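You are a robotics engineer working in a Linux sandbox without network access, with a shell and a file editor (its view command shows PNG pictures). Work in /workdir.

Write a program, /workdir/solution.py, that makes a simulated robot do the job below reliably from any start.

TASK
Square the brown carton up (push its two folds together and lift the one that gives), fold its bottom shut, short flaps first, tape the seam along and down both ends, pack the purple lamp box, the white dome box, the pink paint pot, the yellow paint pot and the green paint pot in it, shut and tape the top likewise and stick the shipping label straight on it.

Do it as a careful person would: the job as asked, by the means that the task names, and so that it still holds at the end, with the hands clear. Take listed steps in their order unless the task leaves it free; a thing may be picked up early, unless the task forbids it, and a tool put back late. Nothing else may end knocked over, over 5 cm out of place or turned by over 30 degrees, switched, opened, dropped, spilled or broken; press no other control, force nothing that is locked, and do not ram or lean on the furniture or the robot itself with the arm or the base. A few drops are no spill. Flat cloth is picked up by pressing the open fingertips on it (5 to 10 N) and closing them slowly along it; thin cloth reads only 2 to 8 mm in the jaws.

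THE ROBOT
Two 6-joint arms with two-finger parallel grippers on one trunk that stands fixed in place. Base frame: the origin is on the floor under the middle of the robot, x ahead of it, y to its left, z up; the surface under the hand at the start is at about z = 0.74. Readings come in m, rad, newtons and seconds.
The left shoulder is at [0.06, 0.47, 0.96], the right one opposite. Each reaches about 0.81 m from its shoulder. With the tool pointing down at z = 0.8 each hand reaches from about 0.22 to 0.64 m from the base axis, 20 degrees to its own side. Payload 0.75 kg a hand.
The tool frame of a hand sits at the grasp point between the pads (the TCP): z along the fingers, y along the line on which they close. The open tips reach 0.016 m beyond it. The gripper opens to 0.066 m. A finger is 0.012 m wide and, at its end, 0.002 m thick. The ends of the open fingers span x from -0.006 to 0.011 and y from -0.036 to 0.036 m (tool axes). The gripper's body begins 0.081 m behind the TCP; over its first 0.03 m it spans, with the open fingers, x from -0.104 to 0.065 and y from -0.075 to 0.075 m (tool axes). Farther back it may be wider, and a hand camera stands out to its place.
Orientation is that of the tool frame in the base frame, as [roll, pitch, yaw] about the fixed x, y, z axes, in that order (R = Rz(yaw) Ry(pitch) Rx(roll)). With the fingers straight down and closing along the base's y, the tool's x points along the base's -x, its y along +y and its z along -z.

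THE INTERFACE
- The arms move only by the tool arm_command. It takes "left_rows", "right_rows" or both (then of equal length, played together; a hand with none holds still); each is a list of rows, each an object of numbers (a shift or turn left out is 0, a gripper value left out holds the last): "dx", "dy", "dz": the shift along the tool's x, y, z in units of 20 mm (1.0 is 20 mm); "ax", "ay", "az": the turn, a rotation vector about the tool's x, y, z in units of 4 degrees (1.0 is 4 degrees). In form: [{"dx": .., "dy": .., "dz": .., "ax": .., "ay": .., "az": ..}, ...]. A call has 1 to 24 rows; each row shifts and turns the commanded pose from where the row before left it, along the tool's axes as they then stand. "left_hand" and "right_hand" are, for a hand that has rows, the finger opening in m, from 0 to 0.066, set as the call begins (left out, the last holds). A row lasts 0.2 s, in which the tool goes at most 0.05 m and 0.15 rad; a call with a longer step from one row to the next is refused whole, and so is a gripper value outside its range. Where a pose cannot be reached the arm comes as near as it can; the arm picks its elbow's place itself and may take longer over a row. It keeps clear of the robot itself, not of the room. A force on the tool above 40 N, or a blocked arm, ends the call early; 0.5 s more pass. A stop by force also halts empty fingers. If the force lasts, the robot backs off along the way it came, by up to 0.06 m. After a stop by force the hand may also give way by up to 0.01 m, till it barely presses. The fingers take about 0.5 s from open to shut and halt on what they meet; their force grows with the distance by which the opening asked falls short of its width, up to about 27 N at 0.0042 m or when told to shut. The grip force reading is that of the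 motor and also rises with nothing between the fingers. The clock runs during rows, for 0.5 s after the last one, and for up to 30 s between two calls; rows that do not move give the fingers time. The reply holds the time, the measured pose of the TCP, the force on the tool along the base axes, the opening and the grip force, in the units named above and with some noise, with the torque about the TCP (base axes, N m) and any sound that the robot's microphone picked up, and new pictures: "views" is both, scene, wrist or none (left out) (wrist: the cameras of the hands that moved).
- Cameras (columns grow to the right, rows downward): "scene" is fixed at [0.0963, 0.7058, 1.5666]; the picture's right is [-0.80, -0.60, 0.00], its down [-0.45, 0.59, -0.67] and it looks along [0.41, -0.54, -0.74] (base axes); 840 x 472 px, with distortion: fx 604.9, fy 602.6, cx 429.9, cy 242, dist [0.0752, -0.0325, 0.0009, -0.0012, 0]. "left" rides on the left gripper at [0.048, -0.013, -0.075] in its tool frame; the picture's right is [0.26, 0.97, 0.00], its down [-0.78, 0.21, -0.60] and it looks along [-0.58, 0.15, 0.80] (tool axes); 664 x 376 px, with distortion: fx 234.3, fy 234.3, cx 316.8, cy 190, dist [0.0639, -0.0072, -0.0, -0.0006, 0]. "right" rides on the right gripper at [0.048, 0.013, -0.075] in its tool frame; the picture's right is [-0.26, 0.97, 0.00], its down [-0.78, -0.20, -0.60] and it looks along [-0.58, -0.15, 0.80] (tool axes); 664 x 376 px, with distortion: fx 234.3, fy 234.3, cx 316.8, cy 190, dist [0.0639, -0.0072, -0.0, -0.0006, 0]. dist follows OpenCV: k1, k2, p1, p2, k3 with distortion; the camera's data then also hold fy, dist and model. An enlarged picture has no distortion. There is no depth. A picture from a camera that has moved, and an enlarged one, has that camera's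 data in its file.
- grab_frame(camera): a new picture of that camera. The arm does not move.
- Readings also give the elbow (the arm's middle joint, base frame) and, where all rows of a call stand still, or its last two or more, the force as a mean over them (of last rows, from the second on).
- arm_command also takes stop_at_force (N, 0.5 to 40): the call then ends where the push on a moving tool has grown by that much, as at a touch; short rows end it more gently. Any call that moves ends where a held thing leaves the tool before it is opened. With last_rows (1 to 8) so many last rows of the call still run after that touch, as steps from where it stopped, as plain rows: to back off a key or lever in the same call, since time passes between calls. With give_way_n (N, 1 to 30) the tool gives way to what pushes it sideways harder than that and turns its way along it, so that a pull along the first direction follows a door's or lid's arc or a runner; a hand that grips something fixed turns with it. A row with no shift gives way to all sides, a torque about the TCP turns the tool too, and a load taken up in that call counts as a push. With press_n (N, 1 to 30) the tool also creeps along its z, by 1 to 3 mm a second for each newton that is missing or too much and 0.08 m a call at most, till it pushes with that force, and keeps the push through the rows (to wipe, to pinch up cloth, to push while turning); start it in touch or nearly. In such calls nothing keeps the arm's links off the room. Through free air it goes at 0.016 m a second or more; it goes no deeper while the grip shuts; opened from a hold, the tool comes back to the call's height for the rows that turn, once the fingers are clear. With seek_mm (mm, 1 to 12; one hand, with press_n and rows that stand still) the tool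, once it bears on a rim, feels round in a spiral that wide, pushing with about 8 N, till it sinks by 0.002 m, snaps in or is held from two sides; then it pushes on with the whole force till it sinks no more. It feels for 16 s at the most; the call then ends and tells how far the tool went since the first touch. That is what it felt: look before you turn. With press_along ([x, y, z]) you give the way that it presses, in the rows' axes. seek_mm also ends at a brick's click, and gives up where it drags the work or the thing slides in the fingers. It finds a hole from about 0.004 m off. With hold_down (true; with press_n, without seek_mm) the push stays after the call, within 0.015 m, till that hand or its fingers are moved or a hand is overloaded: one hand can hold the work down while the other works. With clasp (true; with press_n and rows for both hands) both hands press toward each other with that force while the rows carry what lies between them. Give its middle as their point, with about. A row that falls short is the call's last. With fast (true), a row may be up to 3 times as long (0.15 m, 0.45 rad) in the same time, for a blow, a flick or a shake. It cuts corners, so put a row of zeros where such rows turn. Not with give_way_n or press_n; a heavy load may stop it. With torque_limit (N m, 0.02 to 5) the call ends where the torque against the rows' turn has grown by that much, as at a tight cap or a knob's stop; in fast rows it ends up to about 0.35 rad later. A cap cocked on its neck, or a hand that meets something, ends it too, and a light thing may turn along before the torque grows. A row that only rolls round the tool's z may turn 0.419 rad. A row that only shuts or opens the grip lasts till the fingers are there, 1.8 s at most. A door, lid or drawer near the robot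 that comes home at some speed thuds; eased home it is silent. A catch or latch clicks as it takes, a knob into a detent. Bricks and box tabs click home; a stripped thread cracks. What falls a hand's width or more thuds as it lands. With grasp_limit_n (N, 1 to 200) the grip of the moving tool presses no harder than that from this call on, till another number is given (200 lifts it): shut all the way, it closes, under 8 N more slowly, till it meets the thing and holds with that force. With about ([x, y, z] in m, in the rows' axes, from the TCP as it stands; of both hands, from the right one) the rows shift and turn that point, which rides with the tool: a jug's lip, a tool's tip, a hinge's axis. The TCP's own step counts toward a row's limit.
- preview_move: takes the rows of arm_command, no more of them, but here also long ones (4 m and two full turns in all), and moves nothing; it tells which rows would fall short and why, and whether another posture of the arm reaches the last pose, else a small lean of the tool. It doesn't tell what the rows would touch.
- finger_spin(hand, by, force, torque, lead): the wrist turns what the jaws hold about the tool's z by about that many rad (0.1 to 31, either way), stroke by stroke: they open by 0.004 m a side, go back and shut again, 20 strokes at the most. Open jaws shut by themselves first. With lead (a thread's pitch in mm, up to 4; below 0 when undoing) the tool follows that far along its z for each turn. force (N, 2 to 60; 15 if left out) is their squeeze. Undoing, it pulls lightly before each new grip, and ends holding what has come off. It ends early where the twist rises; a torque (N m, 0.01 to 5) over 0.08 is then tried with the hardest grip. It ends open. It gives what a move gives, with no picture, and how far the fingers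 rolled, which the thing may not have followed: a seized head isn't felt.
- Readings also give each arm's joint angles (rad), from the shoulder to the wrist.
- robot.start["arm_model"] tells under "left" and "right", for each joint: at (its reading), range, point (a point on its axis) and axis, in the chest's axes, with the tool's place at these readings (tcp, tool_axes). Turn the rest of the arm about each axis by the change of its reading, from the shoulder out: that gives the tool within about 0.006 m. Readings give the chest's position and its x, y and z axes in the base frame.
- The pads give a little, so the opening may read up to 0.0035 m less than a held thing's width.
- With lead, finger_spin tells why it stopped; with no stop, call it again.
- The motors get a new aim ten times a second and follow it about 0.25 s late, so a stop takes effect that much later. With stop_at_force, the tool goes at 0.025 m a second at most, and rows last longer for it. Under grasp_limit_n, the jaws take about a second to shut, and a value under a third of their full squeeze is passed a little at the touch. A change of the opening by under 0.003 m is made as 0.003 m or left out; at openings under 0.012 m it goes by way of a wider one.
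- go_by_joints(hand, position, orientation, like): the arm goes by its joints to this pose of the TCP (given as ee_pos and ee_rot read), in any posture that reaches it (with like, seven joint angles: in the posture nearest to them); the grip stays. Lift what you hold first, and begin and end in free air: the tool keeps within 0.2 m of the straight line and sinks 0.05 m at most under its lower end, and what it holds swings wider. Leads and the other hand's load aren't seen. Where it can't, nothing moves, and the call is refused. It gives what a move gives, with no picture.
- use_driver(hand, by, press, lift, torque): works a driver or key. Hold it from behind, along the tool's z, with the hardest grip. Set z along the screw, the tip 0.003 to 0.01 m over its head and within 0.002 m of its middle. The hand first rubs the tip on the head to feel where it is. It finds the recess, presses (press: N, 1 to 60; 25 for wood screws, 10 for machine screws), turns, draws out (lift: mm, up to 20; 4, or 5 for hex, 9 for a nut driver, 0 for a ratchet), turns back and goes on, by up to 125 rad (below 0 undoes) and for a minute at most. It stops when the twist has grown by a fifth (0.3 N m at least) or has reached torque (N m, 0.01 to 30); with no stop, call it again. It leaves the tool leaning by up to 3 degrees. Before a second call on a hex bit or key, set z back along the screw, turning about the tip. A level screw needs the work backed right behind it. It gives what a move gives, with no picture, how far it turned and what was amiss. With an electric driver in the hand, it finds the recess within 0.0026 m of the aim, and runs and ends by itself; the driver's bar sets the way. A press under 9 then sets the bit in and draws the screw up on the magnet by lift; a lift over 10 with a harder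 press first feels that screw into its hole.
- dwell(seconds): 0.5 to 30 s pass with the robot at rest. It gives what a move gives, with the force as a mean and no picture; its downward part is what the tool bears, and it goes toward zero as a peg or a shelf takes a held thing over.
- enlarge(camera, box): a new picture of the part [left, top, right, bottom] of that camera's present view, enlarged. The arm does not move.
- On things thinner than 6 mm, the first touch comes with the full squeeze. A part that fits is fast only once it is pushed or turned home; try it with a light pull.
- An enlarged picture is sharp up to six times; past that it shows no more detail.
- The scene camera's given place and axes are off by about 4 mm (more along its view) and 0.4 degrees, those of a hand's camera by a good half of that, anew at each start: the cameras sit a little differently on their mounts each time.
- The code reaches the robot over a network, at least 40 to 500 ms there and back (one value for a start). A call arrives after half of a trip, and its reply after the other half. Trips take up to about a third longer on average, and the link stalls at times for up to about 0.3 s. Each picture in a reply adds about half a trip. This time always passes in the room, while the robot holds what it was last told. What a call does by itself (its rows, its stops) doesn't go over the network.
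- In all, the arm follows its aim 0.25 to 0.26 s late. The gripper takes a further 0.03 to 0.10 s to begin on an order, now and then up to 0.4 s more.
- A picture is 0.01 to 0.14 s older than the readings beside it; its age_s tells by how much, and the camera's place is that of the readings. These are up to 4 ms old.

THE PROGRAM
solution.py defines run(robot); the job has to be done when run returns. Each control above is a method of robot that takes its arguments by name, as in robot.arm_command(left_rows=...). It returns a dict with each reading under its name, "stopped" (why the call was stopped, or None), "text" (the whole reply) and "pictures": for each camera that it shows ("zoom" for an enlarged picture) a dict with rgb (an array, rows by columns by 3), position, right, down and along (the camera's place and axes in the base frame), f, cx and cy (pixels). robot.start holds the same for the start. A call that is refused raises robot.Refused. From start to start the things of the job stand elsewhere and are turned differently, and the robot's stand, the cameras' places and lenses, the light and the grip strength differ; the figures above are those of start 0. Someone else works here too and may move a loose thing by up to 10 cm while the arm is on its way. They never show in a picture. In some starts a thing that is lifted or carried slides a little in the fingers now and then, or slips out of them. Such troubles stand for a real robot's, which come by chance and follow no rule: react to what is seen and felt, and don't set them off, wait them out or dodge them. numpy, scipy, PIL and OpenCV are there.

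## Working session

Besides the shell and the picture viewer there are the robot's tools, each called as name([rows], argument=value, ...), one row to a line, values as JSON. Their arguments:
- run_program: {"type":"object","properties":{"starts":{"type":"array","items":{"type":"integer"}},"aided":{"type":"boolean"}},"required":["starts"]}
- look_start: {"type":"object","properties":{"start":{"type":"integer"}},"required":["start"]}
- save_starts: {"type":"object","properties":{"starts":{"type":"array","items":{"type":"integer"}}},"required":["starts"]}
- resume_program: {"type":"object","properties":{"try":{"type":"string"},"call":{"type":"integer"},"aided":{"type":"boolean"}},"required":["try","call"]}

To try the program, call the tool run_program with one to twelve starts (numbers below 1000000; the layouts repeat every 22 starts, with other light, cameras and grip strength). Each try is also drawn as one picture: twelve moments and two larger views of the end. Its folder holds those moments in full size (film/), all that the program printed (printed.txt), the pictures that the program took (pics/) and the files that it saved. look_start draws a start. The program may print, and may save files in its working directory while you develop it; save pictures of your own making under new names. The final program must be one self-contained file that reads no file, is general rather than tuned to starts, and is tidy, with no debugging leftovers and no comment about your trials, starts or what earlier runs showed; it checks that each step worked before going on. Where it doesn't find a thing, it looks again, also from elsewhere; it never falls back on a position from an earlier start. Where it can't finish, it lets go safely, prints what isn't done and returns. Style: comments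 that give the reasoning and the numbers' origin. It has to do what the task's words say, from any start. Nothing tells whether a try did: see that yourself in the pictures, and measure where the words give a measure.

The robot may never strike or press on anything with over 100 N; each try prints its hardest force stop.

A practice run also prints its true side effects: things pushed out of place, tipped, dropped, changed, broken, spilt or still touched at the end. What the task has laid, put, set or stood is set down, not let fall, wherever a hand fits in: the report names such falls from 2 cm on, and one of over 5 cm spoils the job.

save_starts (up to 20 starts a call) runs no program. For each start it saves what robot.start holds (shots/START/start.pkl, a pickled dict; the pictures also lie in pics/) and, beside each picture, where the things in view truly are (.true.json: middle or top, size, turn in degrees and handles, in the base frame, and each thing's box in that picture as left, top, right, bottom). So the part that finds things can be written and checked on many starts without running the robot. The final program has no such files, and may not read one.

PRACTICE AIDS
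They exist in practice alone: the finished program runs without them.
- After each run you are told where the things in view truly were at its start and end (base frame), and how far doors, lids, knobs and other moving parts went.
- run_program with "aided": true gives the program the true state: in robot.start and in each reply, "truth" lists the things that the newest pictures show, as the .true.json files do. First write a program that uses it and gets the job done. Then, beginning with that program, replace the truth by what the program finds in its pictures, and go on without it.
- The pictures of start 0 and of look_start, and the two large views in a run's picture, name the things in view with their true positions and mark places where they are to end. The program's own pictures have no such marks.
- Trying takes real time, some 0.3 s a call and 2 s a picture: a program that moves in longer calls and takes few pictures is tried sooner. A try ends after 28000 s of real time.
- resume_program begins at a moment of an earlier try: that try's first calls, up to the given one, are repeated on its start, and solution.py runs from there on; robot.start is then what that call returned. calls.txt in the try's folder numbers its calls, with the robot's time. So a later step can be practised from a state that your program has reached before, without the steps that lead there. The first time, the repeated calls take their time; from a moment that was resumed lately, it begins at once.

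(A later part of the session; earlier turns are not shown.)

```bash
cd /workdir; cat src/i_square.py src/j_turn.py
```

```text
# ----------------------------------------------------------------- squaring
# The flat carton stands open by only 2 degrees, which leaves a push on its folds a lever of
# 3.5 mm, and that only if each fingertip bears with an edge, level with the crease, and the finger
# leans away above it. The left fold's crease is 4 mm over the table, the right one's 10 mm.

TOE, HEEL = vec(-0.0023, 0, 0.016), vec(0.0092, 0, 0.016)     # the corners of the shut fingertips
PAD = vec(0.0035, -OPEN / 2, 0.016)                           # the edge of one open finger's pad
OVERBENT = 135                    # the creases' stop; they keep all but about 42 degrees of a bend that is held


def on_folds(carton, angle, share):
    """The carton's frame and both tools' poses once it stands open by this angle.

    The left fold makes `share` of the way by which the two folds come together."""
    a = np.radians(angle)
    frame = carton.pose * Pose(np.multiply.outer(share, X) * WIDE * (max(np.cos(a), 0) - max(np.cos(np.radians(carton.opened)), 0)))
    # With its heel on the table the left tip's toe meets the crease; it leans further to keep off the rising wall.
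    left = np.radians(np.interp(angle, (FLAT, 21, 65, 90), (24, 27, 38, 48)))
    R = axes_zx((-np.sin(left), -np.cos(left), 0), X)
    toe = vec(LONG / 2 + BOARD * np.sin(a), (HEEL - TOE)[0] * np.sin(left) - BOARD, 0)
    right = np.radians(np.interp(angle, (FLAT, 60, 88, 100), (20, 44, 44, 35)))
    S = axes_zy((np.sin(right), -np.cos(right), 0), X)
    crease = vec(-LONG / 2 - WIDE * np.cos(a), WIDE * np.sin(a), 0)
    return frame, frame * Pose(toe - R @ TOE, R), frame * Pose(crease - S @ PAD, S)


class Squaring(Carrying):

    def plan_squaring(self, reluctance):
        """The carton's frame on its way to a place with room, the left fold's share, and each arm's track.

        reluctance is the price of sliding it at all."""
        carton, fixed = self.carton, self.obstacles("left", ("carton", *ITEMS), other_arm=False)[1:]
        shifts, turns = (np.arange(-8, 9) * 0.015, np.arange(-4, 5) * 7.0) if carton.opened < 15 else ([0.0], [0.0])
        dx, dy, yaw, share = grid(shifts, shifts, turns, [0.1, 0.4, 0.7, 1.0])
        ways = stack([carton.pose.turned(Z, yaw * t, carton.middle.p).shifted(np.c_[dx, dy, 0 * dx] * t) for t in np.linspace(0, 1, 5)])
        slid = Carton(ways[:, -1], carton.opened)
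        tube = on_folds(slid, 90, share)[0]
        middle = tube(Y * WIDE / 2)
        # Standing it up is easiest from about 0.48 m straight ahead.
        price = (((middle[:, 0] - 0.48) / 0.05) ** 2 + (middle[:, 1] / 0.07) ** 2 + (tube.R[:, 0, 0] / 0.4) ** 2
                 + 5 * np.hypot(dx, dy) + np.abs(yaw) / 50 + reluctance * np.any([dx, dy, yaw], 0))
        price[middle[:, 0] < self.edge + 0.1] = np.inf
        angles = np.maximum((0, 35, 65, 90, OVERBENT), carton.opened)
        stages = [on_folds(slid, angle, share) for angle in angles]

        def carton_gaps(poses, angle):
            local = Shape.of(Carton(Pose(), angle).slabs())
            return Shape(poses[:, None](local.p), poses.R[:, None] @ local.R, local.half).gaps(Shape.of(fixed), 0.02)
        # It may lie against a neighbour at first, but must not come any nearer to one.
        sliding = [carton_gaps(ways[:, step], carton.opened) for step in range(5)]
        price += crowding(np.min(sliding, 0), min(sliding[0][0], 0.01) - 0.002, min(sliding[0][0], 0.015))
        price += crowding(np.min([carton_gaps(stage[0], angle) for stage, angle in zip(stages[2:], angles[2:])], 0), 0.002, 0.015)
        tracks = {}
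        for k, (hand, opening, count) in enumerate((("left", 0, 4), ("right", OPEN, 5)), 1):
            ready = stages[0][k].shifted(-SENSE[hand] * 0.012 * stages[0][0].R[..., 0])
            gaps = self.gaps(hand, fixed, opening)
            tracks[hand], price = all_tracks(self.arms[hand], stack([ready.shifted(Z * 0.06), ready] + [stage[k] for stage in stages[1:count]]),
                                             lambda q, step: crowding(gaps(q), 0.005, 0.02), price)
        best = np.argmin(price)
        if not np.isfinite(price[best]):
            raise NoRoom("there is no room to square the carton")
        log("squaring", dx[best], dy[best], yaw[best], share[best], price[best])
        return ways[best], share[best], {hand: track[best] for hand, track in tracks.items()}

    def plan_slide(self, way):
        """Tracks with which both hands, pressed on the flat carton over its lowest wall, lead it along a way."""
        tracks, room = {}, self.obstacles("left", ("carton", *ITEMS), other_arm=False)
        for hand, spot in (("left", (0.07, 0.0057, 0)), ("right", (-0.09, 0.0099, 0))):
            R = leanings(40, 10, 30)
            R = R[SENSE[hand] * R[:, :, 2] @ way.R[0, :, 0] > 0.15]
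            steps = [way[k] * way[0].inv() * touching(way[0](spot), -Z, R) for k in range(len(way.p))]
            steps = [steps[0].shifted(Z * 0.05)] + steps + [steps[-1].shifted(Z * 0.05)]
            gaps = [self.gaps(hand, room + (self.sweep("left", tracks["left"][k], 0) if tracks else []), 0, tips=4) for k in range(len(steps))]
            tracks[hand] = best_track(self.arms[hand], stack(steps), lambda q, k: crowding(gaps[k](q)), 3 * (1 + R[:, 2, 2]))[1]
        return tracks

    def slide_flat(self, way):
        tracks = self.plan_slide(way)
        for hand in HANDS:
            self.go(hand, tracks[hand][0], 0.0)
        self.confirm_carton()
        # The fingertips grip card far better than card grips the table.
        pressed = [[self.arms[hand].pressing(q, -7 * Z) for q in tracks[hand][1:-1]] for hand in HANDS]
        self.move(*([tracks[hand][1], track[0]] for hand, track in zip(HANDS, pressed)), speed=0.05, hold=1)
        self.move(*(track[1:] for track in pressed), speed=0.05, spin=12, hold=1)
        # The soft arms leave it some degrees short, so they go on by what is seen to be left.
        self.carton = Carton(way[-1], self.carton.opened)
        self.see_carton()
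        rest = way[-1] * self.carton.pose.inv()
        log("rest", way[-1].gap(self.carton.pose))
        self.move(*(arm.pressing(arm.solve(rest * forward(hand, tracks[hand][-2])), -7 * Z) for hand, arm in self.arms.items()),
                  speed=0.05, spin=12, hold=1)
        self.move(*(self.at(hand).shifted(Z * 0.05) for hand in HANDS), speed=0.08)
        self.carton = Carton(way[-1], self.carton.opened)
        self.see_carton()
        log("rest", way[-1].gap(self.carton.pose))

    def bear(self, stops, hands=HANDS, **options):
        """Lead the fingertips through stops: the carton's angle, the squeeze between its folds
        (below zero: how many mm they stand off), and the right tip's push down along its wall."""
        ways = {hand: [] for hand in hands}
        for angle, squeeze, down in stops:
            frame, left, right = on_folds(self.carton, angle, self.share)
            line = unit(left(TOE) - right(PAD))
            wall = frame.R @ turn(Z, -angle) @ X
            if len(hands) == 1:
                line = frame.R @ turn(Z, 90 - angle) @ X
            push, off = max(squeeze, 0) * line, min(squeeze, 0) * line / 1000
            for hand, pose, force, point in (("left", left.shifted(-off * [1, 1, 0]), -push * [1, 1, 0] - 2 * Z, TOE),
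                                             ("right", right.shifted(off), push + down * wall, PAD)):
                if hand in hands:
                    arm = self.arms[hand]
                    ways[hand].append(arm.pressing(arm.solve(pose.shifted(Z * self.level[hand]), (ways[hand] or [arm.q])[-1]), force, point))
        self.move(**ways, **{"speed": 0.05, "spin": 20, "hold": 1, **options})
        return np.linalg.norm(self.at("left")(TOE) - self.at("right")(PAD))

    def feel_table(self, ready):
        """Each arm's error in height, from a touch of the table. Near its shoulder an arm is stiff, hence the small steps."""
        lowest, depths = {"left": HEEL, "right": PAD}, dict.fromkeys(HANDS, 0.0)
        level = {hand: ready[hand].shifted(Z * (TABLE - ready[hand](lowest[hand])[2])) for hand in HANDS}
        self.move(*(level[hand].shifted(Z * 0.006) for hand in HANDS), speed=0.06)
        for _ in range(5):
            self.move(*(level[hand].shifted(-Z * depths[hand]) for hand in HANDS), speed=0.03, hold=1)
            errors = {hand: self.at(hand)(lowest[hand])[2] - TABLE for hand in HANDS}
            log("feel", {hand: (round(depths[hand] * 1000, 1), round(errors[hand] * 1000, 1), self.reply[hand + "_force"]) for hand in HANDS})
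            free = [hand for hand in HANDS if errors[hand] + depths[hand] < 0.0022]
            if not free:
                break
            depths.update({hand: max(depths[hand] + 0.001, 0.003 - errors[hand]) for hand in free})
        return errors

    def meet_folds(self, tracks, above):
        """Bring the fingertips to the folds, the right one `above` its crease."""
        ready, flat = {hand: forward(hand, track[1]) for hand, track in tracks.items()}, self.carton.opened
        self.level = self.feel_table(ready)
        # A little low does no harm, while a little high lets the tip ride over the fold.
        self.level["right"] += above - 0.0003
        wanted = ready["right"](PAD)[2] + self.level["right"]
        for again in range(4):
            if again:
                self.level["right"] -= 0.6 * error
                self.bear([(flat, -10, 0)])
            # Coming from below each time, the joints' friction errs alike each time.
            self.move(right=ready["right"].shifted(Z * (self.level["right"] - 0.004)), speed=0.05)
            self.bear([(flat, -10, 0), (flat, 4, 0)], speed=0.025)
            error = self.at("right")(PAD)[2] - wanted
            log("height", round(error * 1000, 2), self.at("left")(TOE)[2] - self.level["left"], self.reply["left_force"])
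            if abs(error) < 0.0008:
                break

    def break_open(self, tracks):
        """Push the folds together and lift the right one till it gives."""
        start = self.carton.opened
        for above, force in ((0, 24), (0.001, 26), (-0.001, 26), (0.002, 27), (0, 28)):
            self.meet_folds(tracks, above)
            flat = self.bear([(start, 15, 0)], speed=0.025)
            log("flat", flat, self.reply["left_force"])
            if abs(flat - LONG - WIDE) > 0.012:
                raise Trouble("a fingertip missed its fold")
            self.bear([(start, force, 0), (8, force, 0)], speed=0.025, hold=2)
            self.note("lifted")
            # If it gave, its folds have come 6.6 mm nearer at 21 degrees; if not, it has only tilted.
            nearer = flat - self.bear([(14, force - 4, 0), (21, 15, 0)], speed=0.04)
            log("nearer", nearer)
            self.note("21")
            if 0.0035 < nearer < 0.012:
                return
            self.bear([(14, 12, 0), (start, 10, 0), (start, -12, 0)])
            if nearer > 0.012:
                break
        raise Trouble("the carton does not open")

    def open_up(self, share, tracks):
        """Raise the carton to square and beyond, and hold it there till its creases have set."""
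        self.share, self.level, start = share, dict.fromkeys(HANDS, 0.0), self.carton.opened
        for hand, opening in zip(HANDS, (0.0, OPEN)):
            self.go(hand, tracks[hand][0], opening)
        self.confirm_carton()
        if start < 15:
            self.break_open(tracks)
        else:
            self.bear([(start, -12, 0)])
        for angles in np.array_split(np.linspace(max(start, 28), 90, 10), 3):
            stops = [(a, np.interp(a, (21, 65), (14, 7)), np.interp(a, (65, 90), (0, 12))) for a in angles]
            try:
                self.bear(stops, speed=0.04)
            except Trouble:           # the left tip has caught on the table
                self.level["left"] += 0.001
                self.bear(stops[-1:], speed=0.03)
            self.level["left"] += 0.0005
        self.carton = Carton(on_folds(self.carton, 90, share)[0], 90.0)
        self.note("90")
        # Pressed down along its wall, the carton stays put with the right hand alone.
        self.bear([(90, 3, 15)], ["right"])
        self.move(left=self.at("left") * Pose(-Z * 0.07), speed=0.08)
        self.park("left")
        self.bear([(a, 3.5, np.interp(a, (90, 100, 120), (15, 11, 5))) for a in np.linspace(95, OVERBENT + 1, 9)], ["right"])
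        self.note("135")
        self.call("dwell", seconds=18)
        # The tip leaves the fold while that still presses on it, or it would drag it too far back.
        self.bear([(128, 0, 4), (118, 0, 2), (108, 0, 0)], ["right"])
        self.note("108")
        self.move(right=self.at("right").shifted(Z * 0.04 - 0.03 * self.carton.pose.R[:, 0]), speed=0.05)
        self.park("right")

    def square(self):
        for reluctance in (1, 5, 15, 50):
            way, share, tracks = self.plan_squaring(reluctance)
            sliding = max(way[0].gap(way[-1])) > 1e-6
            sweep = [slab for k in range(len(way.p)) for slab in Carton(way[k]).slabs()]
            sweep += Carton(on_folds(Carton(way[-1], self.carton.opened), OVERBENT, share)[0], OVERBENT).slabs() + WORK_SPACE
            for hand, opening in zip(HANDS, (0, OPEN)):
                sweep += self.sweep(hand, np.r_[tracks[hand], self.plan_slide(way)[hand]] if sliding else tracks[hand], opening)
            self.clear(sweep)
            self.save("cleared")
            if not sliding:
                break
            self.slide_flat(way)
        else:
            raise Trouble("the carton does not slide")
        self.save("flat")
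        try:
            self.open_up(share, tracks)
        finally:
            self.carton.opened = max(self.carton.opened, 8)        # no longer known to be flat
        self.see_carton()
        if self.carton.opened < 86:
            raise Trouble("the carton sprang back too far")


# ------------------------------------------------------- turning the carton

class Turning(Squaring):

    def station(self, end):
        """The carton as it stands to be worked on, that end up: slantwise, which keeps both wrists off their stops."""
        y, yaw = (-0.03, 132) if end < 0 else (-0.01, 138)
        return upright_carton(max(0.39, self.edge + 0.1), y, np.radians(yaw), end)

    def press_on(self, hand, face, places, opening, force, clear_of, height, carton, loose=False):
        """Press a hand on the best of these places of a level face; if open, it straddles the face's x axis."""
        arm = self.arms[hand]
        lean, roll = grid(np.arange(-50, 51, 10), [0, 180])
        R = face.R @ (turn(Y, lean) @ DOWN @ turn(Z, roll) if opening else leanings(40, 10, 30))
        place, which = grid(np.arange(len(places)), np.arange(len(R)))
        poses = touching(face(np.array(places)[place]), -Z, R[which], opening)
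        to_carton = self.gaps(hand, carton.slabs(), opening, tips=3)
        to_rest = self.gaps(hand, self.obstacles(hand, ["carton"], other_arm=False) + clear_of, opening)
        i, (above, on), cost = best_track(arm, stack([poses.shifted(Z * height), poses]),
                                          lambda q, k: crowding(to_rest(q)) + crowding(to_carton(q), 0, 0.004),
                                          4 * (1 + poses.R[:, 2, 2]) + 0.2 * place)
        log("hold", cost, places[place[i]], face.R.T @ poses.R[i][:, 2], on)
        self.go(hand, above, opening)
        if loose:
            self.confirm_carton()
        self.move(**{hand: forward(hand, on)}, speed=0.05)
        self.move(**{hand: arm.pressing(on, -Z * force)}, speed=0.03, hold=1)
        self.carton = carton
        log("pressed", hand, np.round((self.at(hand).p - forward(hand, on).p) * 1000, 1))
        if abs(self.at(hand).p[2] - forward(hand, on).p[2]) > 0.015:
            raise Trouble(f"the {hand} hand did not come to rest on the carton")

    def hold_down(self, hand, places, opening, force, clear_of, height, loose=True):
        """Hold the upper flaps shut."""
        shut = self.carton.folded({(wall, self.carton.end_up): 90 for wall in WALLS})
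        self.press_on(hand, self.carton.deck, places, opening, force, clear_of, height, shut, loose)

    def let_go(self, hand):
        """Lift a hand straight off what it presses on."""
        self.move(**{hand: self.at(hand).shifted(Z * 0.03)}, speed=0.05)

    @staticmethod
    def turning_way(carton, goal, haste, count=13):
        """Poses of the carton's middle as it is turned over its long axis and swung to the goal."""
        a, b = carton.middle, goal.middle
        swing = np.degrees(np.arctan2(np.cross(a.R[:, 0], b.R[:, 0])[2], a.R[:, 0] @ b.R[:, 0]))
        pitch = np.degrees(rotvec(a.R.T @ turn(Z, -swing) @ b.R)[0])
        corners = a.inv()(np.concatenate([slab.corners() for slab in carton.slabs()]))
        # An open tube shears shut if its long axis dips by a few degrees; the other way it stays square.
        raised = 0 if carton.shut else 8
        way = []
        for t in np.linspace(0, 1, count):
            R = turn(Z, swing * t ** haste) @ a.R @ turn(X, pitch * t)
            R = turn(np.cross(R[:, 0], Z), raised * np.sin(np.pi * t)) @ R
            p = a.p + (b.p - a.p) * t
            way.append(Pose((p[0], p[1], TABLE + 0.02 - (corners @ R[2]).min()), R))
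        return [a] + way + [b]

    def plan_turn(self, hand, carton, flap, grips, ready, price, goal, opening, pushed=()):
        """The cost and a hand's track, by the best of these grips on a flap, to turn the carton to the goal."""
        held, off = (carton.middle.inv() * carton.flap(*flap)[0] * poses for poses in (grips, ready))
        room = self.obstacles(hand, ["carton"], other_arm=False)
        on_way = self.gaps(hand, room, opening)
        before, after = (self.gaps(hand, room + [s for s in c.slabs() if s.name not in (flap, *pushed)], opening)
                         for c in (carton, goal))
        found = [(np.inf, None)]
        for haste in (1, 0.5, 2):
            way = self.turning_way(carton, goal, haste)
            sweep = Shape.of(*[placed(pose * carton.middle.inv(), carton.slabs()) for pose in way])
            gap = sweep.gaps(Shape.of(room[1:])).min()
            steps = [carton.middle * off] + [pose * held for pose in way] + [goal.middle * off]
            gaps = [before] * 2 + [on_way] * (len(steps) - 4) + [after] * 2
            try:
                i, track, cost = best_track(self.arms[hand], stack(steps), lambda q, k: crowding(gaps[k](q)), price + crowding(gap))
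                found.append((cost, track))
                log("  turn", hand, flap, round(cost, 2), haste, grips[i].p, grips[i].R[:, 2])
            except Trouble:
                pass
        return min(found, key=lambda f: f[0])

    def pinches(self, hand):
        """The 4 mm board reads about 2.4 mm in the jaws."""
        if not 0.001 < self.opening(hand) < 0.012:
            raise Trouble(f"the {hand} hand has no hold of the flap")

    def turn_carton(self, hand, track, goal):
        """Carry the pinched carton along a track and set it down."""
        arm, poses = self.arms[hand], [forward(hand, q) for q in track]
        self.note("pinched")
        self.pinches(hand)
        arm.weight = (1.5, poses[1].inv()(self.carton.middle.p))
        self.move(**{hand: poses[2:-2]}, speed=0.1, spin=25)
        self.note("turned")
        log("pinch", self.opening(hand))
        arm.weight = (0.0, TIP)
        self.pinches(hand)
        self.move(**{hand: poses[-2].shifted(-0.001 * Z)}, speed=0.04)
        self.note("down")
        self.carton = goal

    def plan_stand(self, carton, end):
        """The best way to pinch the lying carton's upper flap and stand it at the station, that end up."""
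        wall, goal = max(LONG_WALLS, key=lambda name: carton.wall(name)[0].p[2]), self.station(end)
        along, slant, roll = grid([-0.03, -0.015, 0, 0.015, 0.03], np.arange(-60, 61, 10), [0, 180])
        grips = tip_at(np.outer(along, X) + Z * (FLAP - 0.028), turn(Y, slant) @ DOWN @ turn(Z, roll))
        price = 20 * np.abs(along) + (slant / 60) ** 2
        return min([(*self.plan_turn(hand, carton, (wall, end), grips, grips.shifted(Z * 0.05), price, goal, 0.04), hand, goal) for hand in HANDS],
                   key=lambda f: f[0])

    def stand_up(self, end):
        if self.carton.stands and self.carton.end_up == end:
            return
        if self.carton.opened < 85 and not self.carton.shut:
            self.square()
        cost, track, hand, goal = self.plan_stand(self.carton, end)
        log("stand", hand, cost)
        if track is None:
            raise NoRoom("there is no room to stand the carton up")
        self.go(hand, track[0], 0.04)
        self.confirm_carton()
        self.move(**{hand: forward(hand, track[1])}, speed=0.08)
        self.grip(hand, 0.0)
        self.turn_carton(hand, track, goal)
        self.grip(hand, 0.04)
        self.move(**{hand: forward(hand, track[-1])}, speed=0.1)

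    def plan_lay(self):
        """The best way to pinch a long flap of the upturned carton by its side edge and lay the carton on its side."""
        carton, found = self.carton, []
        depth, radius, slant, roll = grid([0.018, 0.024], [0.04, 0.048, 0.056], np.arange(15, 36, 4), [0, 180])
        for hand in HANDS:
            beside = max(SHORT_WALLS, key=lambda name: -SENSE[hand] * carton.wall(name)[0].p[1])
            for wall in LONG_WALLS:
                flap, half = carton.folded({(wall, 1): 0}).flap(wall, 1)
                side = np.sign(flap.inv()(carton.wall(beside)[0].p)[0])
                grips = tip_at(np.c_[side * (half - depth), 0 * depth, radius], turn(Y, -side * (90 - slant)) @ turn(Z, roll))
                lying = axes_zy(flap.R[:, 1] * [-1, -1, 0], -Z) @ flap.R.T @ carton.pose.R
                for x, swing in zip(*grid(carton.middle.p[0] + vec(0.03, 0.08), [-40, -20, 0, 20, 40])):
                    middle = Pose((x, -0.01, TABLE + WIDE / 2 + BOARD), turn(Z, swing) @ lying)
                    goal = Carton(middle * carton.middle.inv() * carton.pose, carton.opened, carton.flaps)
                    cost, track = self.plan_turn(hand, carton, (wall, 1), grips, grips * Pose(-Z * 0.048),
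                                                 3 - 40 * depth - 30 * radius, goal, 0.026, [(beside, 1)])
                    if track is not None:
                        found.append((cost + self.plan_stand(goal, 1)[0], track, hand, goal))
                        log("lay", hand, wall, x, swing, round(cost, 2), round(found[-1][0], 2))
        if not found:
            raise NoRoom("there is no room to lay the carton down")
        return min(found, key=lambda f: f[0])

    def lay_down(self):
        if not self.carton.stands:
            return
        cost, track, hand, goal = self.plan_lay()
        log("lay down", hand, cost)
        other = OTHER[hand]
        self.go(hand, track[0], 0.026)
        self.hold_down(other, [(x, 0, 0) for x in (0, -0.03, 0.03)], 0.0, 20, self.sweep(hand, track[:2], 0.026), 0.04)
        self.move(**{hand: forward(hand, track[1])}, speed=0.04)
        self.note("in")
        self.grip(hand, 0.0)
        self.let_go(other)
        self.park(other)
        self.turn_carton(hand, track, goal)
        # The short flap wedges the inner finger, which would drag the carton along as it draws out.
        wall = max((goal.wall(name)[0] for name in LONG_WALLS), key=lambda frame: frame.p[2])
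        face = wall * Pose(-Y * BOARD / 2, turn(X, 90))
        self.press_on(other, face, [(x, 0, 0) for x in (0, -0.04, 0.04)], 0.0, 12, self.sweep(hand, track[-2:], 0.026), 0.04, goal)
        self.grip(hand, 0.012)
        self.move(**{hand: forward(hand, track[-1])}, speed=0.06)
        self.let_go(other)
```

View /workdir/runs/094_start23/film.png

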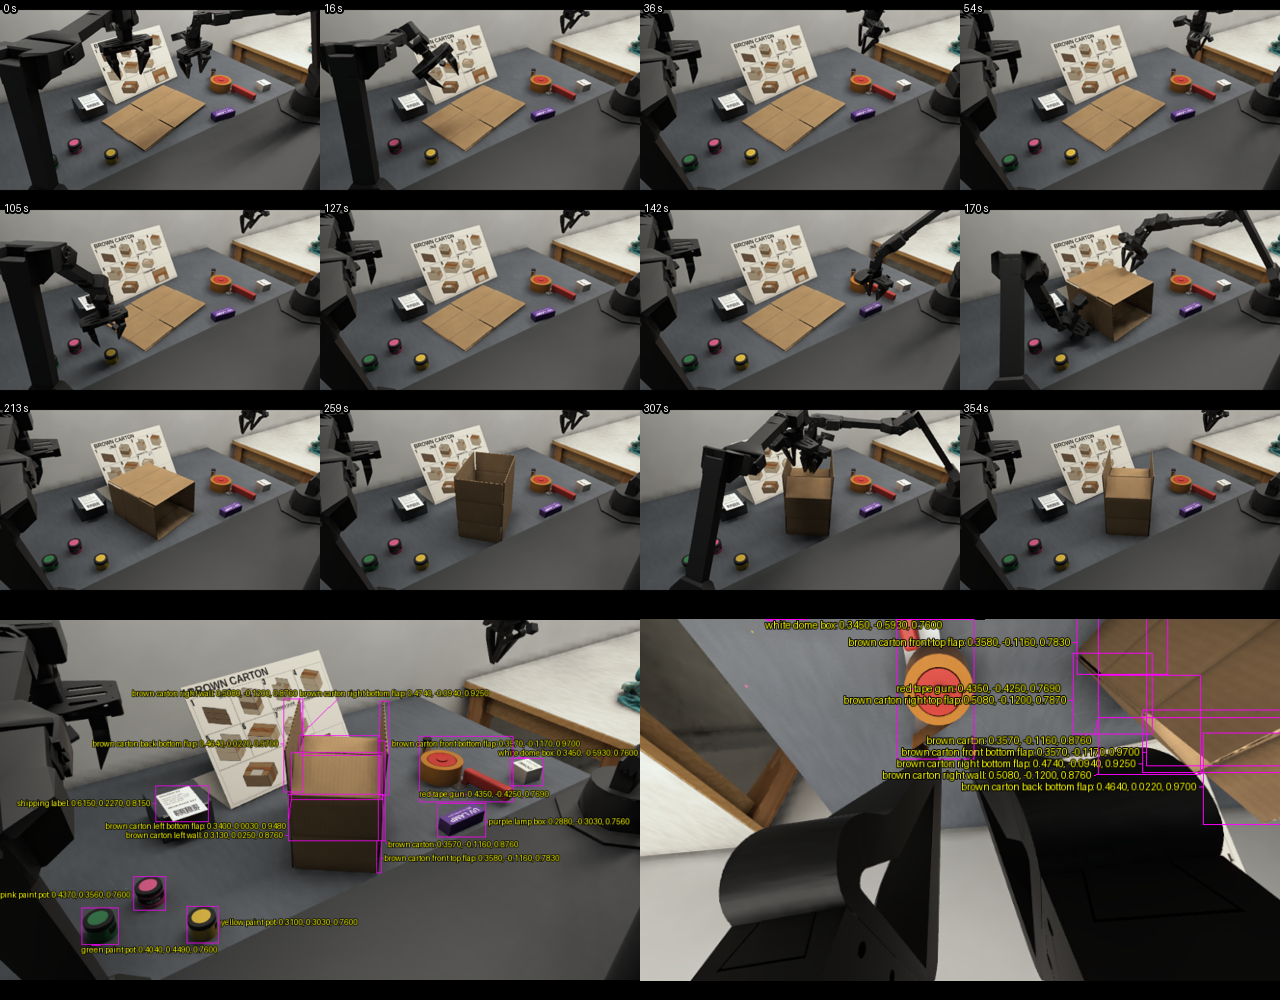

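```bash
cd /workdir && tail -32 runs/094_start23/calls.txt | cut -c1-200; cat src/k_flaps.py; sed -n 160,266p src/f_see.py
```

```text
92 243.7 s arm_command
93 245.1 s arm_command
94 246.4 s arm_command
95 247.8 s arm_command
96 250.8 s arm_command
97 250.9 s enlarge
98 258.8 s enlarge
99 258.9 s enlarge
100 270.1 s arm_command
101 271.3 s arm_command
102 276.1 s arm_command
103 276.1 s enlarge
104 287.2 s arm_command
105 291.0 s arm_command
106 294.8 s arm_command
107 296.8 s arm_command
108 297.6 s go_by_joints
109 298.3 s go_by_joints
110 300.5 s arm_command
111 302.5 s arm_command
112 303.9 s arm_command
113 305.7 s arm_command
114 306.9 s arm_command
115 310.9 s arm_command
116 312.2 s arm_command
117 315.4 s arm_command
118 315.4 s enlarge
119 323.1 s enlarge
120 330.6 s enlarge
121 338.8 s enlarge
122 346.8 s enlarge
123 354.1 s enlarge


# ---------------------------------------------------------------- the flaps

class Folding(Turning):

    def flap_track(self, hand, wall, opposite, angles, radius, opening):
        """Joint angles with which the fingertips push a flap through these angles; open ones both bear on it at first."""
        end, sense, stages = self.carton.end_up, np.sign(angles[-1] - angles[0]), []
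        inward = self.carton.wall(wall)[0].R[:, 1]
        other_half = Slab(Pose(self.carton.deck.p + inward * 0.2 + Z * 0.1, axes_zy(Z, inward)), (0.15, 0.2, 0.25))
        room, to_other = self.obstacles(hand, ["carton"], other_arm=False), self.gaps(hand, [other_half], opening)
        entry = [(angles[0], 0.03, 0.015)] if sense > 0 else [(angles[0], 0.018, 0.05), (angles[0], 0.018, 0)]
        for angle, off, up in entry + [(angle, 0, 0) for angle in angles]:
            carton = self.carton.folded({(wall, end): angle, (opposite, end): angle})
            frame, _ = carton.flap(wall, end)
            # Where the tips cannot get at the flap's face, the fingers' flank may push its edge.
            flank = angle < -10 if sense > 0 else angle > -40
            push, R = sense * frame.R[:, 1], carton.deck.R @ leanings()
            if opening and angle < 50:
                skew, lean, roll = grid([-15, 0, 15], np.arange(-60, 61, 5) + angle, [-90, 90])
                R = frame.R @ turn(Y, skew) @ turn(X, lean) @ DOWN @ turn(Z, roll)
            R = R[R[..., 2] @ push > (-0.3 if flank else 0.35)]
            slabs = carton.slabs()
            own = [slab for slab in slabs if slab.name in ((wall, end), (wall, 0))]
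            to_own = self.gaps(hand, own, opening, tips=2)
            to_rest = self.gaps(hand, room + [slab for slab in slabs if slab not in own], opening)
            least = (0.004 if up else -0.002) if off else -0.016 if flank else -0.0025
            stages.append((touching(frame((0, -sense * (BOARD / 2 + off), radius + up)), push, R, opening), 0.5 * (1 - R[..., 2] @ push),
                           lambda q, a=to_own, b=to_rest, least=least:
                           crowding(a(q), least, max(least, -0.003) + 0.006) / 4 + crowding(b(q), 0.003)
                           + crowding(to_other(q), 0.008, 0.016)))
        track, cost = best_chain(self.arms[hand], stages)
        log("flap", hand, wall, round(cost, 2), [np.round(self.carton.deck.R.T @ forward(hand, q).R[:, 2], 1).tolist() for q in track])
        return track

    def push_flaps(self, walls, angles, radius, rest, force=0.0, openings=(0.0, 0.0)):
        """Fold two facing flaps together, so that their pushes cancel, and let their creases set."""
        end, sense = self.carton.end_up, np.sign(angles[-1] - angles[0])
        walls = dict(zip(HANDS, sorted(walls, key=lambda name: -self.carton.wall(name)[0].p[1])))
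        tracks = {hand: self.flap_track(hand, walls[hand], walls[OTHER[hand]], angles, radius, opening) for hand, opening in zip(HANDS, openings)}
        for hand, opening in zip(HANDS, openings):
            self.go(hand, tracks[hand][0], opening)
        self.confirm_carton()
        poses = {hand: [forward(hand, q) for q in track] for hand, track in tracks.items()}
        self.move(poses["left"][1:], poses["right"][1:], speed=0.06, spin=25)
        # The creases hold the soft arms back, so these lean on harder till the tips are there.
        pushes = {hand: sense * self.carton.folded({(wall, end): angles[-1]}).flap(wall, end)[0].R[:, 1] for hand, wall in walls.items()}
        forces = dict.fromkeys(HANDS, 0.0)
        for _ in range(4):
            lags = {hand: (poses[hand][-1](TIP) - self.at(hand)(TIP)) @ pushes[hand] for hand in HANDS}
            log("lags", np.round([lag * 1000 for lag in lags.values()], 1), np.round(list(forces.values()), 1))
            if max(lags.values()) < 0.002 or max(forces.values()) >= force:
                break
            forces = {hand: np.clip(forces[hand] + lags[hand] * 600, 0, force) for hand in HANDS}
            self.move(*(self.arms[hand].pressing(tracks[hand][-1], forces[hand] * pushes[hand]) for hand in HANDS), speed=0.03, hold=1)
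        self.note("pushed")
        self.call("dwell", seconds=15)
        # The hands go back the same way until the flaps have left them, and then up.
        back = [i - len(angles) for i, angle in enumerate(angles) if sense * (angle - rest) > -30][::-1][1:]
        self.move(*([poses[hand][i] for i in back] + [poses[hand][back[-1]].shifted(Z * 0.04)] for hand in HANDS), speed=0.06, spin=25)
        self.carton = self.carton.folded({(wall, end): rest for wall in walls.values()})
        # A crease alone leaves the tips 5 to 9 mm short, and less than 2 mm once they lean on it.
        if max(lags.values()) > (0.008 if force else 0.015):
            raise Trouble("a flap does not give")

    def long_flaps(self):
        return [self.carton.flaps[wall, self.carton.end_up] for wall in LONG_WALLS]

    def splay(self):
        """Bend the long flaps outward, since a hand does not fit between them."""
        if max(self.long_flaps()) > -30:
            # The fingers are open, for between two single tips the light carton would swing round.
            self.push_flaps(LONG_WALLS, (0, -20, -40, -60, -78), 0.062, -44, openings=(OPEN, OPEN))
            self.look_round()
        if max(self.long_flaps()) > -30:
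            raise Trouble("a long flap still stands up")

    def fold_short_flaps(self):
        # Between two single tips an open tube may shear shut, so for that the left fingers are spread.
        self.push_flaps(SHORT_WALLS, (-5, 20, 45, 70, 90, 110, 125, 140, 150), 0.05, 90, 14, (0.0 if self.carton.shut else 0.04, 0.0))

    def fold_long_flaps(self):
        splayed = min(self.long_flaps())
        self.push_flaps(LONG_WALLS, (*np.arange(splayed - 5, -14, 15), -5, 20, 45, 70, 97), 0.06, 53)
    log("tipped?", name, round(standing, 2), round(lying, 2), pose.p)
    return pose if lying > max(0.5, standing + 0.1) else None


def find_notice(views):
    """The foot of the instruction sheet at the back of the table: white, 420 mm wide, leaning back by 15 degrees."""
    foot = np.array([(0, y, 0, -1, 0, 0, 0) for y in np.linspace(-0.205, 0.205, 30)])
    sides = np.array([(0.26 * up, k * 0.21, 0.97 * up, 0, k, 0, 0) for k in (-1, 1) for up in np.linspace(0.01, 0.12, 8)])
    x, y, yaw = grid(np.arange(0.55, 0.95, 0.005), np.arange(-0.2, 0.21, 0.04), np.arange(-20, 21, 2))
    poses, images = Pose(np.c_[x, y, 0 * x + TABLE], turn(Z, yaw)), [[likeness(view, "white")] for view in views]
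    fits = np.max([contrast(view, image, foot, poses, 0.005) for view, image in zip(views, images)], axis=0)
    if fits.max() < 0.5:
        return None
    # The foot gives the line that it stands on, and the sides its place along that line.
    poses = poses[fits.argmax()] * Pose(np.outer(np.arange(-0.2, 0.2, 0.004), Y))
    return poses[np.argmax(sum(contrast(view, image, np.r_[foot, sides, sides], poses, 0.008) for view, image in zip(views, images)))]


# ------------------------------------------------------- finding the carton

class Silhouette:
    """A view's card-coloured pixels, redrawn as a small picture without distortion round a point."""
    SIZE, FIELD = 256, 0.3            # pixels, and metres to either side of that point

    def __init__(self, view, middle, backdrop, covers, things):
        """backdrop is a view of the same camera with the carton painted out.

        covers are boxes that may hide card, and things are boxes that may also look like it."""
        self.eye = Pose(view.pose.p, axes_zy(middle - view.pose.p, -Z))
        self.focal = self.SIZE / 2 * np.linalg.norm(middle - view.pose.p) / self.FIELD
        self.card, lit = self.redraw(view)
        front = [slab for slab in covers + things if np.linalg.norm(slab.pose.p - self.eye.p) < np.linalg.norm(middle - self.eye.p) + 0.15]
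        hidden, alike = (cv2.dilate(mask, np.ones((5, 5))) for mask in (
            self.draw(front), np.maximum(self.draw(things), np.minimum(2 * self.redraw(backdrop)[0], 1))))
        # Brown proves nothing in front of wood or tape; its lack proves nothing in deep shade or behind something.
        self.known = self.card * (1 - alike) + (1 - self.card) * cv2.erode(lit, np.ones((3, 3))) * (1 - hidden)

    def redraw(self, view):
        """How brown and how well lit each pixel is, from 0 to 1."""
        row, column = grid(*[(np.arange(self.SIZE) - self.SIZE / 2) / self.focal] * 2)
        uv = view.project(self.eye(np.c_[column, row, 0 * row + 1])).reshape(self.SIZE, self.SIZE, 2).astype(np.float32)
        layers = np.dstack([(brownness(view.rgb) - 0.25) / 0.4, (view.rgb.max(2) - 45.0) / 20]).clip(0, 1).astype(np.float32)
        return cv2.split(cv2.remap(cv2.GaussianBlur(layers, (0, 0), 0.4 * view.focal[0] / self.focal), uv, None, cv2.INTER_LINEAR))

    def draw(self, slabs, fine=3):
        picture = np.zeros((self.SIZE * fine,) * 2, np.uint8)
        for corners in self.eye.inv()(np.array([slab.corners() for slab in slabs]).reshape(-1, 8, 3)):
            if corners[:, 2].min() > 0.02:
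                uv = (corners[:, :2] / corners[:, 2:] * self.focal + self.SIZE / 2 + 0.5) * fine - 0.5
                cv2.fillConvexPoly(picture, cv2.convexHull(np.rint(uv * 16).astype(np.int32)), 255, cv2.LINE_8, 4)
        return cv2.resize(picture, (self.SIZE,) * 2, interpolation=cv2.INTER_AREA).astype(np.float32) / 255

    def misfit(self, slabs, blur):
        difference = cv2.GaussianBlur(((self.draw(slabs) - self.card) * self.known).astype(np.float32), (0, 0), blur)
        return difference[::int(blur), ::int(blur)].ravel() * int(blur)

    def disagreement(self, carton):
        """The area where the carton is drawn on no card, or card is left over beside it, as a share of its own."""
        drawn = self.draw(carton.slabs())
        near = cv2.dilate(drawn, np.ones((21, 21))) * self.known
        return (np.abs(drawn - self.card) * near).sum() / ((drawn * np.maximum(self.known, 0.4)).sum() + 1)


def fit_carton(carton, silhouette):
    """Slide, turn and shear the carton, and swing its long upper flaps, till it covers just the card in the picture."""
    def varied(x):
        pose = carton.pose.turned(Z, x[2], carton.middle.p).shifted((x[0] / 1000, x[1] / 1000, 0))
        return Carton(pose, carton.opened + x[3] * shears, carton.flaps).folded(
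            {flap: carton.flaps[flap] + angle for flap, angle in zip(free, x[4:])})

    def misfit(x, blur):
        return silhouette.misfit(varied(x).slabs(), blur)

    free = [(wall, carton.end_up) for wall in LONG_WALLS if carton.stands and carton.flaps[wall, carton.end_up] != 90]
    shears = carton.opened > FLAT and not carton.shut
    x, steps = np.zeros(4 + len(free)), np.r_[2, 2, 0.8, 1, [2] * len(free)]
    stiffness = np.r_[0.001, 0.001, 0.003, 0.1, [0.02] * len(free)]       # a weak pull toward what is expected
    for blur in (12, 12, 8, 8, 5, 0, 3, 3, 1.5, 1.5):
        if not blur:
            # A flap that is far from where it should be gives no slope to follow, so each is tried all round.
            for k, flap in enumerate(free, 4):
                tries = np.r_[x[k], np.arange(-70, 100, 15) - carton.flaps[flap]]
                x[k] = min(tries, key=lambda a: np.sum(misfit(np.r_[x[:k], a, x[k + 1:]], 3) ** 2) + stiffness[k] * a * a)
            continue
        now = misfit(x, blur)
        slopes = np.array([misfit(x + step, blur) - misfit(x - step, blur) for step in np.diag(steps)]) / (2 * steps[:, None])
        held = stiffness + (np.arange(len(x)) > 2) * 100 * (blur > 5)
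        x -= np.linalg.solve(slopes @ slopes.T + np.diag(held), slopes @ now + stiffness * x)
    return varied(x)


def seek_carton(carton, silhouette):
    """Guesses for a carton that is not as it was left: tipped a quarter turn, swung, sheared and slid."""
    guesses, score = [], (2 * silhouette.card - 1) * silhouette.known
    for tip, yaw, opened in zip(*grid([0, -90, 90], np.arange(-60, 61, 20), [SQUARE] if carton.shut else [FLAT, 20, 45, 70, 90, 110])):
        guess = Carton(Pose(R=turn(Z, yaw) @ carton.pose.R @ turn(X, tip)), opened, carton.flaps)
        if not carton.shut and max(guess.pose.R[2, 1], -guess.pose.R[2, 2]) < 0.7:
            continue                  # an open tube looks the same either way up
        lowest = min(slab.corners()[:, 2].min() for slab in guess.slabs())
        guess.pose = guess.pose.shifted((carton.middle.p - guess.middle.p) * [1, 1, 0] + Z * (TABLE - lowest))
        match = cv2.matchTemplate(np.pad(score, 56), silhouette.draw(guess.slabs()), cv2.TM_CCORR)
        row, column = np.array(np.unravel_index(match.argmax(), match.shape)) - 56
        ray = silhouette.eye.R @ vec(column, row, silhouette.focal)
        spot = silhouette.eye.p + ray * (carton.middle.p - silhouette.eye.p)[2] / ray[2]
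        guess.pose = guess.pose.shifted(spot - carton.middle.p)
        guesses.append((match.max(), guess))
    return [guess for _, guess in sorted(guesses, key=lambda found: -found[0])[:6]]
```

```bash
cd /workdir && ls runs/094_start23/film runs/094_start25/film; ls runs/094_start23; tail -60 runs/094_start25/calls.txt | cut -c1-100 | tr '\n' ';'; ls runs/094_start25/pics | tail -50 | tr '\n' ' '
```

```text
runs/094_start23/film:
00_0s.png
01_16s.png
02_36s.png
03_54s.png
04_105s.png
05_127s.png
06_142s.png
07_170s.png
08_213s.png
09_259s.png
10_307s.png
11_354s.png

runs/094_start25/film:
00_0s.png
01_34s.png
02_97s.png
03_143s.png
04_207s.png
05_303s.png
06_422s.png
07_590s.png
08_819s.png
09_963s.png
10_1134s.png
11_1323s.png
calls.txt
film
film.png
pics
printed.txt
solution.py
501 1200.8 s arm_command;502 1200.8 s enlarge;503 1201.5 s enlarge;504 1201.6 s enlarge;505 1208.7 s arm_command;506 1212.5 s arm_command;507 1213.8 s go_by_joints;508 1216.8 s arm_command;509 1218.7 s arm_command;510 1223.5 s arm_command;511 1225.0 s arm_command;512 1226.4 s go_by_joints;513 1228.3 s arm_command;514 1228.4 s enlarge;515 1234.1 s arm_command;516 1249.7 s dwell;517 1252.9 s arm_command;518 1257.3 s arm_command;519 1258.6 s go_by_joints;520 1263.3 s arm_command;521 1265.8 s arm_command;522 1267.1 s go_by_joints;523 1272.1 s arm_command;524 1272.1 s enlarge;525 1272.8 s enlarge;526 1272.9 s enlarge;527 1277.0 s arm_command;528 1277.1 s enlarge;529 1280.2 s arm_command;530 1281.9 s arm_command;531 1286.3 s arm_command;532 1287.6 s go_by_joints;533 1292.3 s arm_command;534 1292.3 s grab_frame;535 1294.0 s arm_command;536 1296.2 s arm_command;537 1297.6 s arm_command;538 1299.4 s arm_command;539 1302.4 s arm_command;540 1307.4 s arm_command;541 1308.7 s go_by_joints;542 1312.9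 s arm_command;543 1313.0 s enlarge;544 1313.8 s enlarge;545 1313.9 s enlarge;546 1315.0 s enlarge;547 1315.7 s enlarge;548 1315.8 s enlarge;549 1316.8 s enlarge;550 1317.5 s enlarge;551 1317.6 s enlarge;552 1318.6 s enlarge;553 1319.3 s enlarge;554 1319.4 s enlarge;555 1320.7 s enlarge;556 1321.4 s enlarge;557 1321.5 s enlarge;558 1322.5 s enlarge;559 1323.2 s enlarge;560 1323.3 s enlarge;558_zoom.json 558_zoom.png 568_zoom.json 568_zoom.png 579_zoom.json 579_zoom.png 580_zoom.json 580_zoom.png 581_zoom.json 581_zoom.png 583_zoom.json 583_zoom.png 589_right.json 589_right.png 598_zoom.json 598_zoom.png 599_zoom.json 599_zoom.png 600_zoom.json 600_zoom.png 601_zoom.json 601_zoom.png 602_zoom.json 602_zoom.png 603_zoom.json 603_zoom.png 604_zoom.json 604_zoom.png 605_zoom.json 605_zoom.png 606_zoom.json 606_zoom.png 607_zoom.json 607_zoom.png 608_zoom.json 608_zoom.png 609_zoom.json 609_zoom.png 610_zoom.json 610_zoom.png 611_zoom.json 611_zoom.png 612_zoom.json 612_zoom.png 613_zoom.json 613_zoom.png 614_zoom.json 614_zoom.png 615_zoom.json 615_zoom.png 
```

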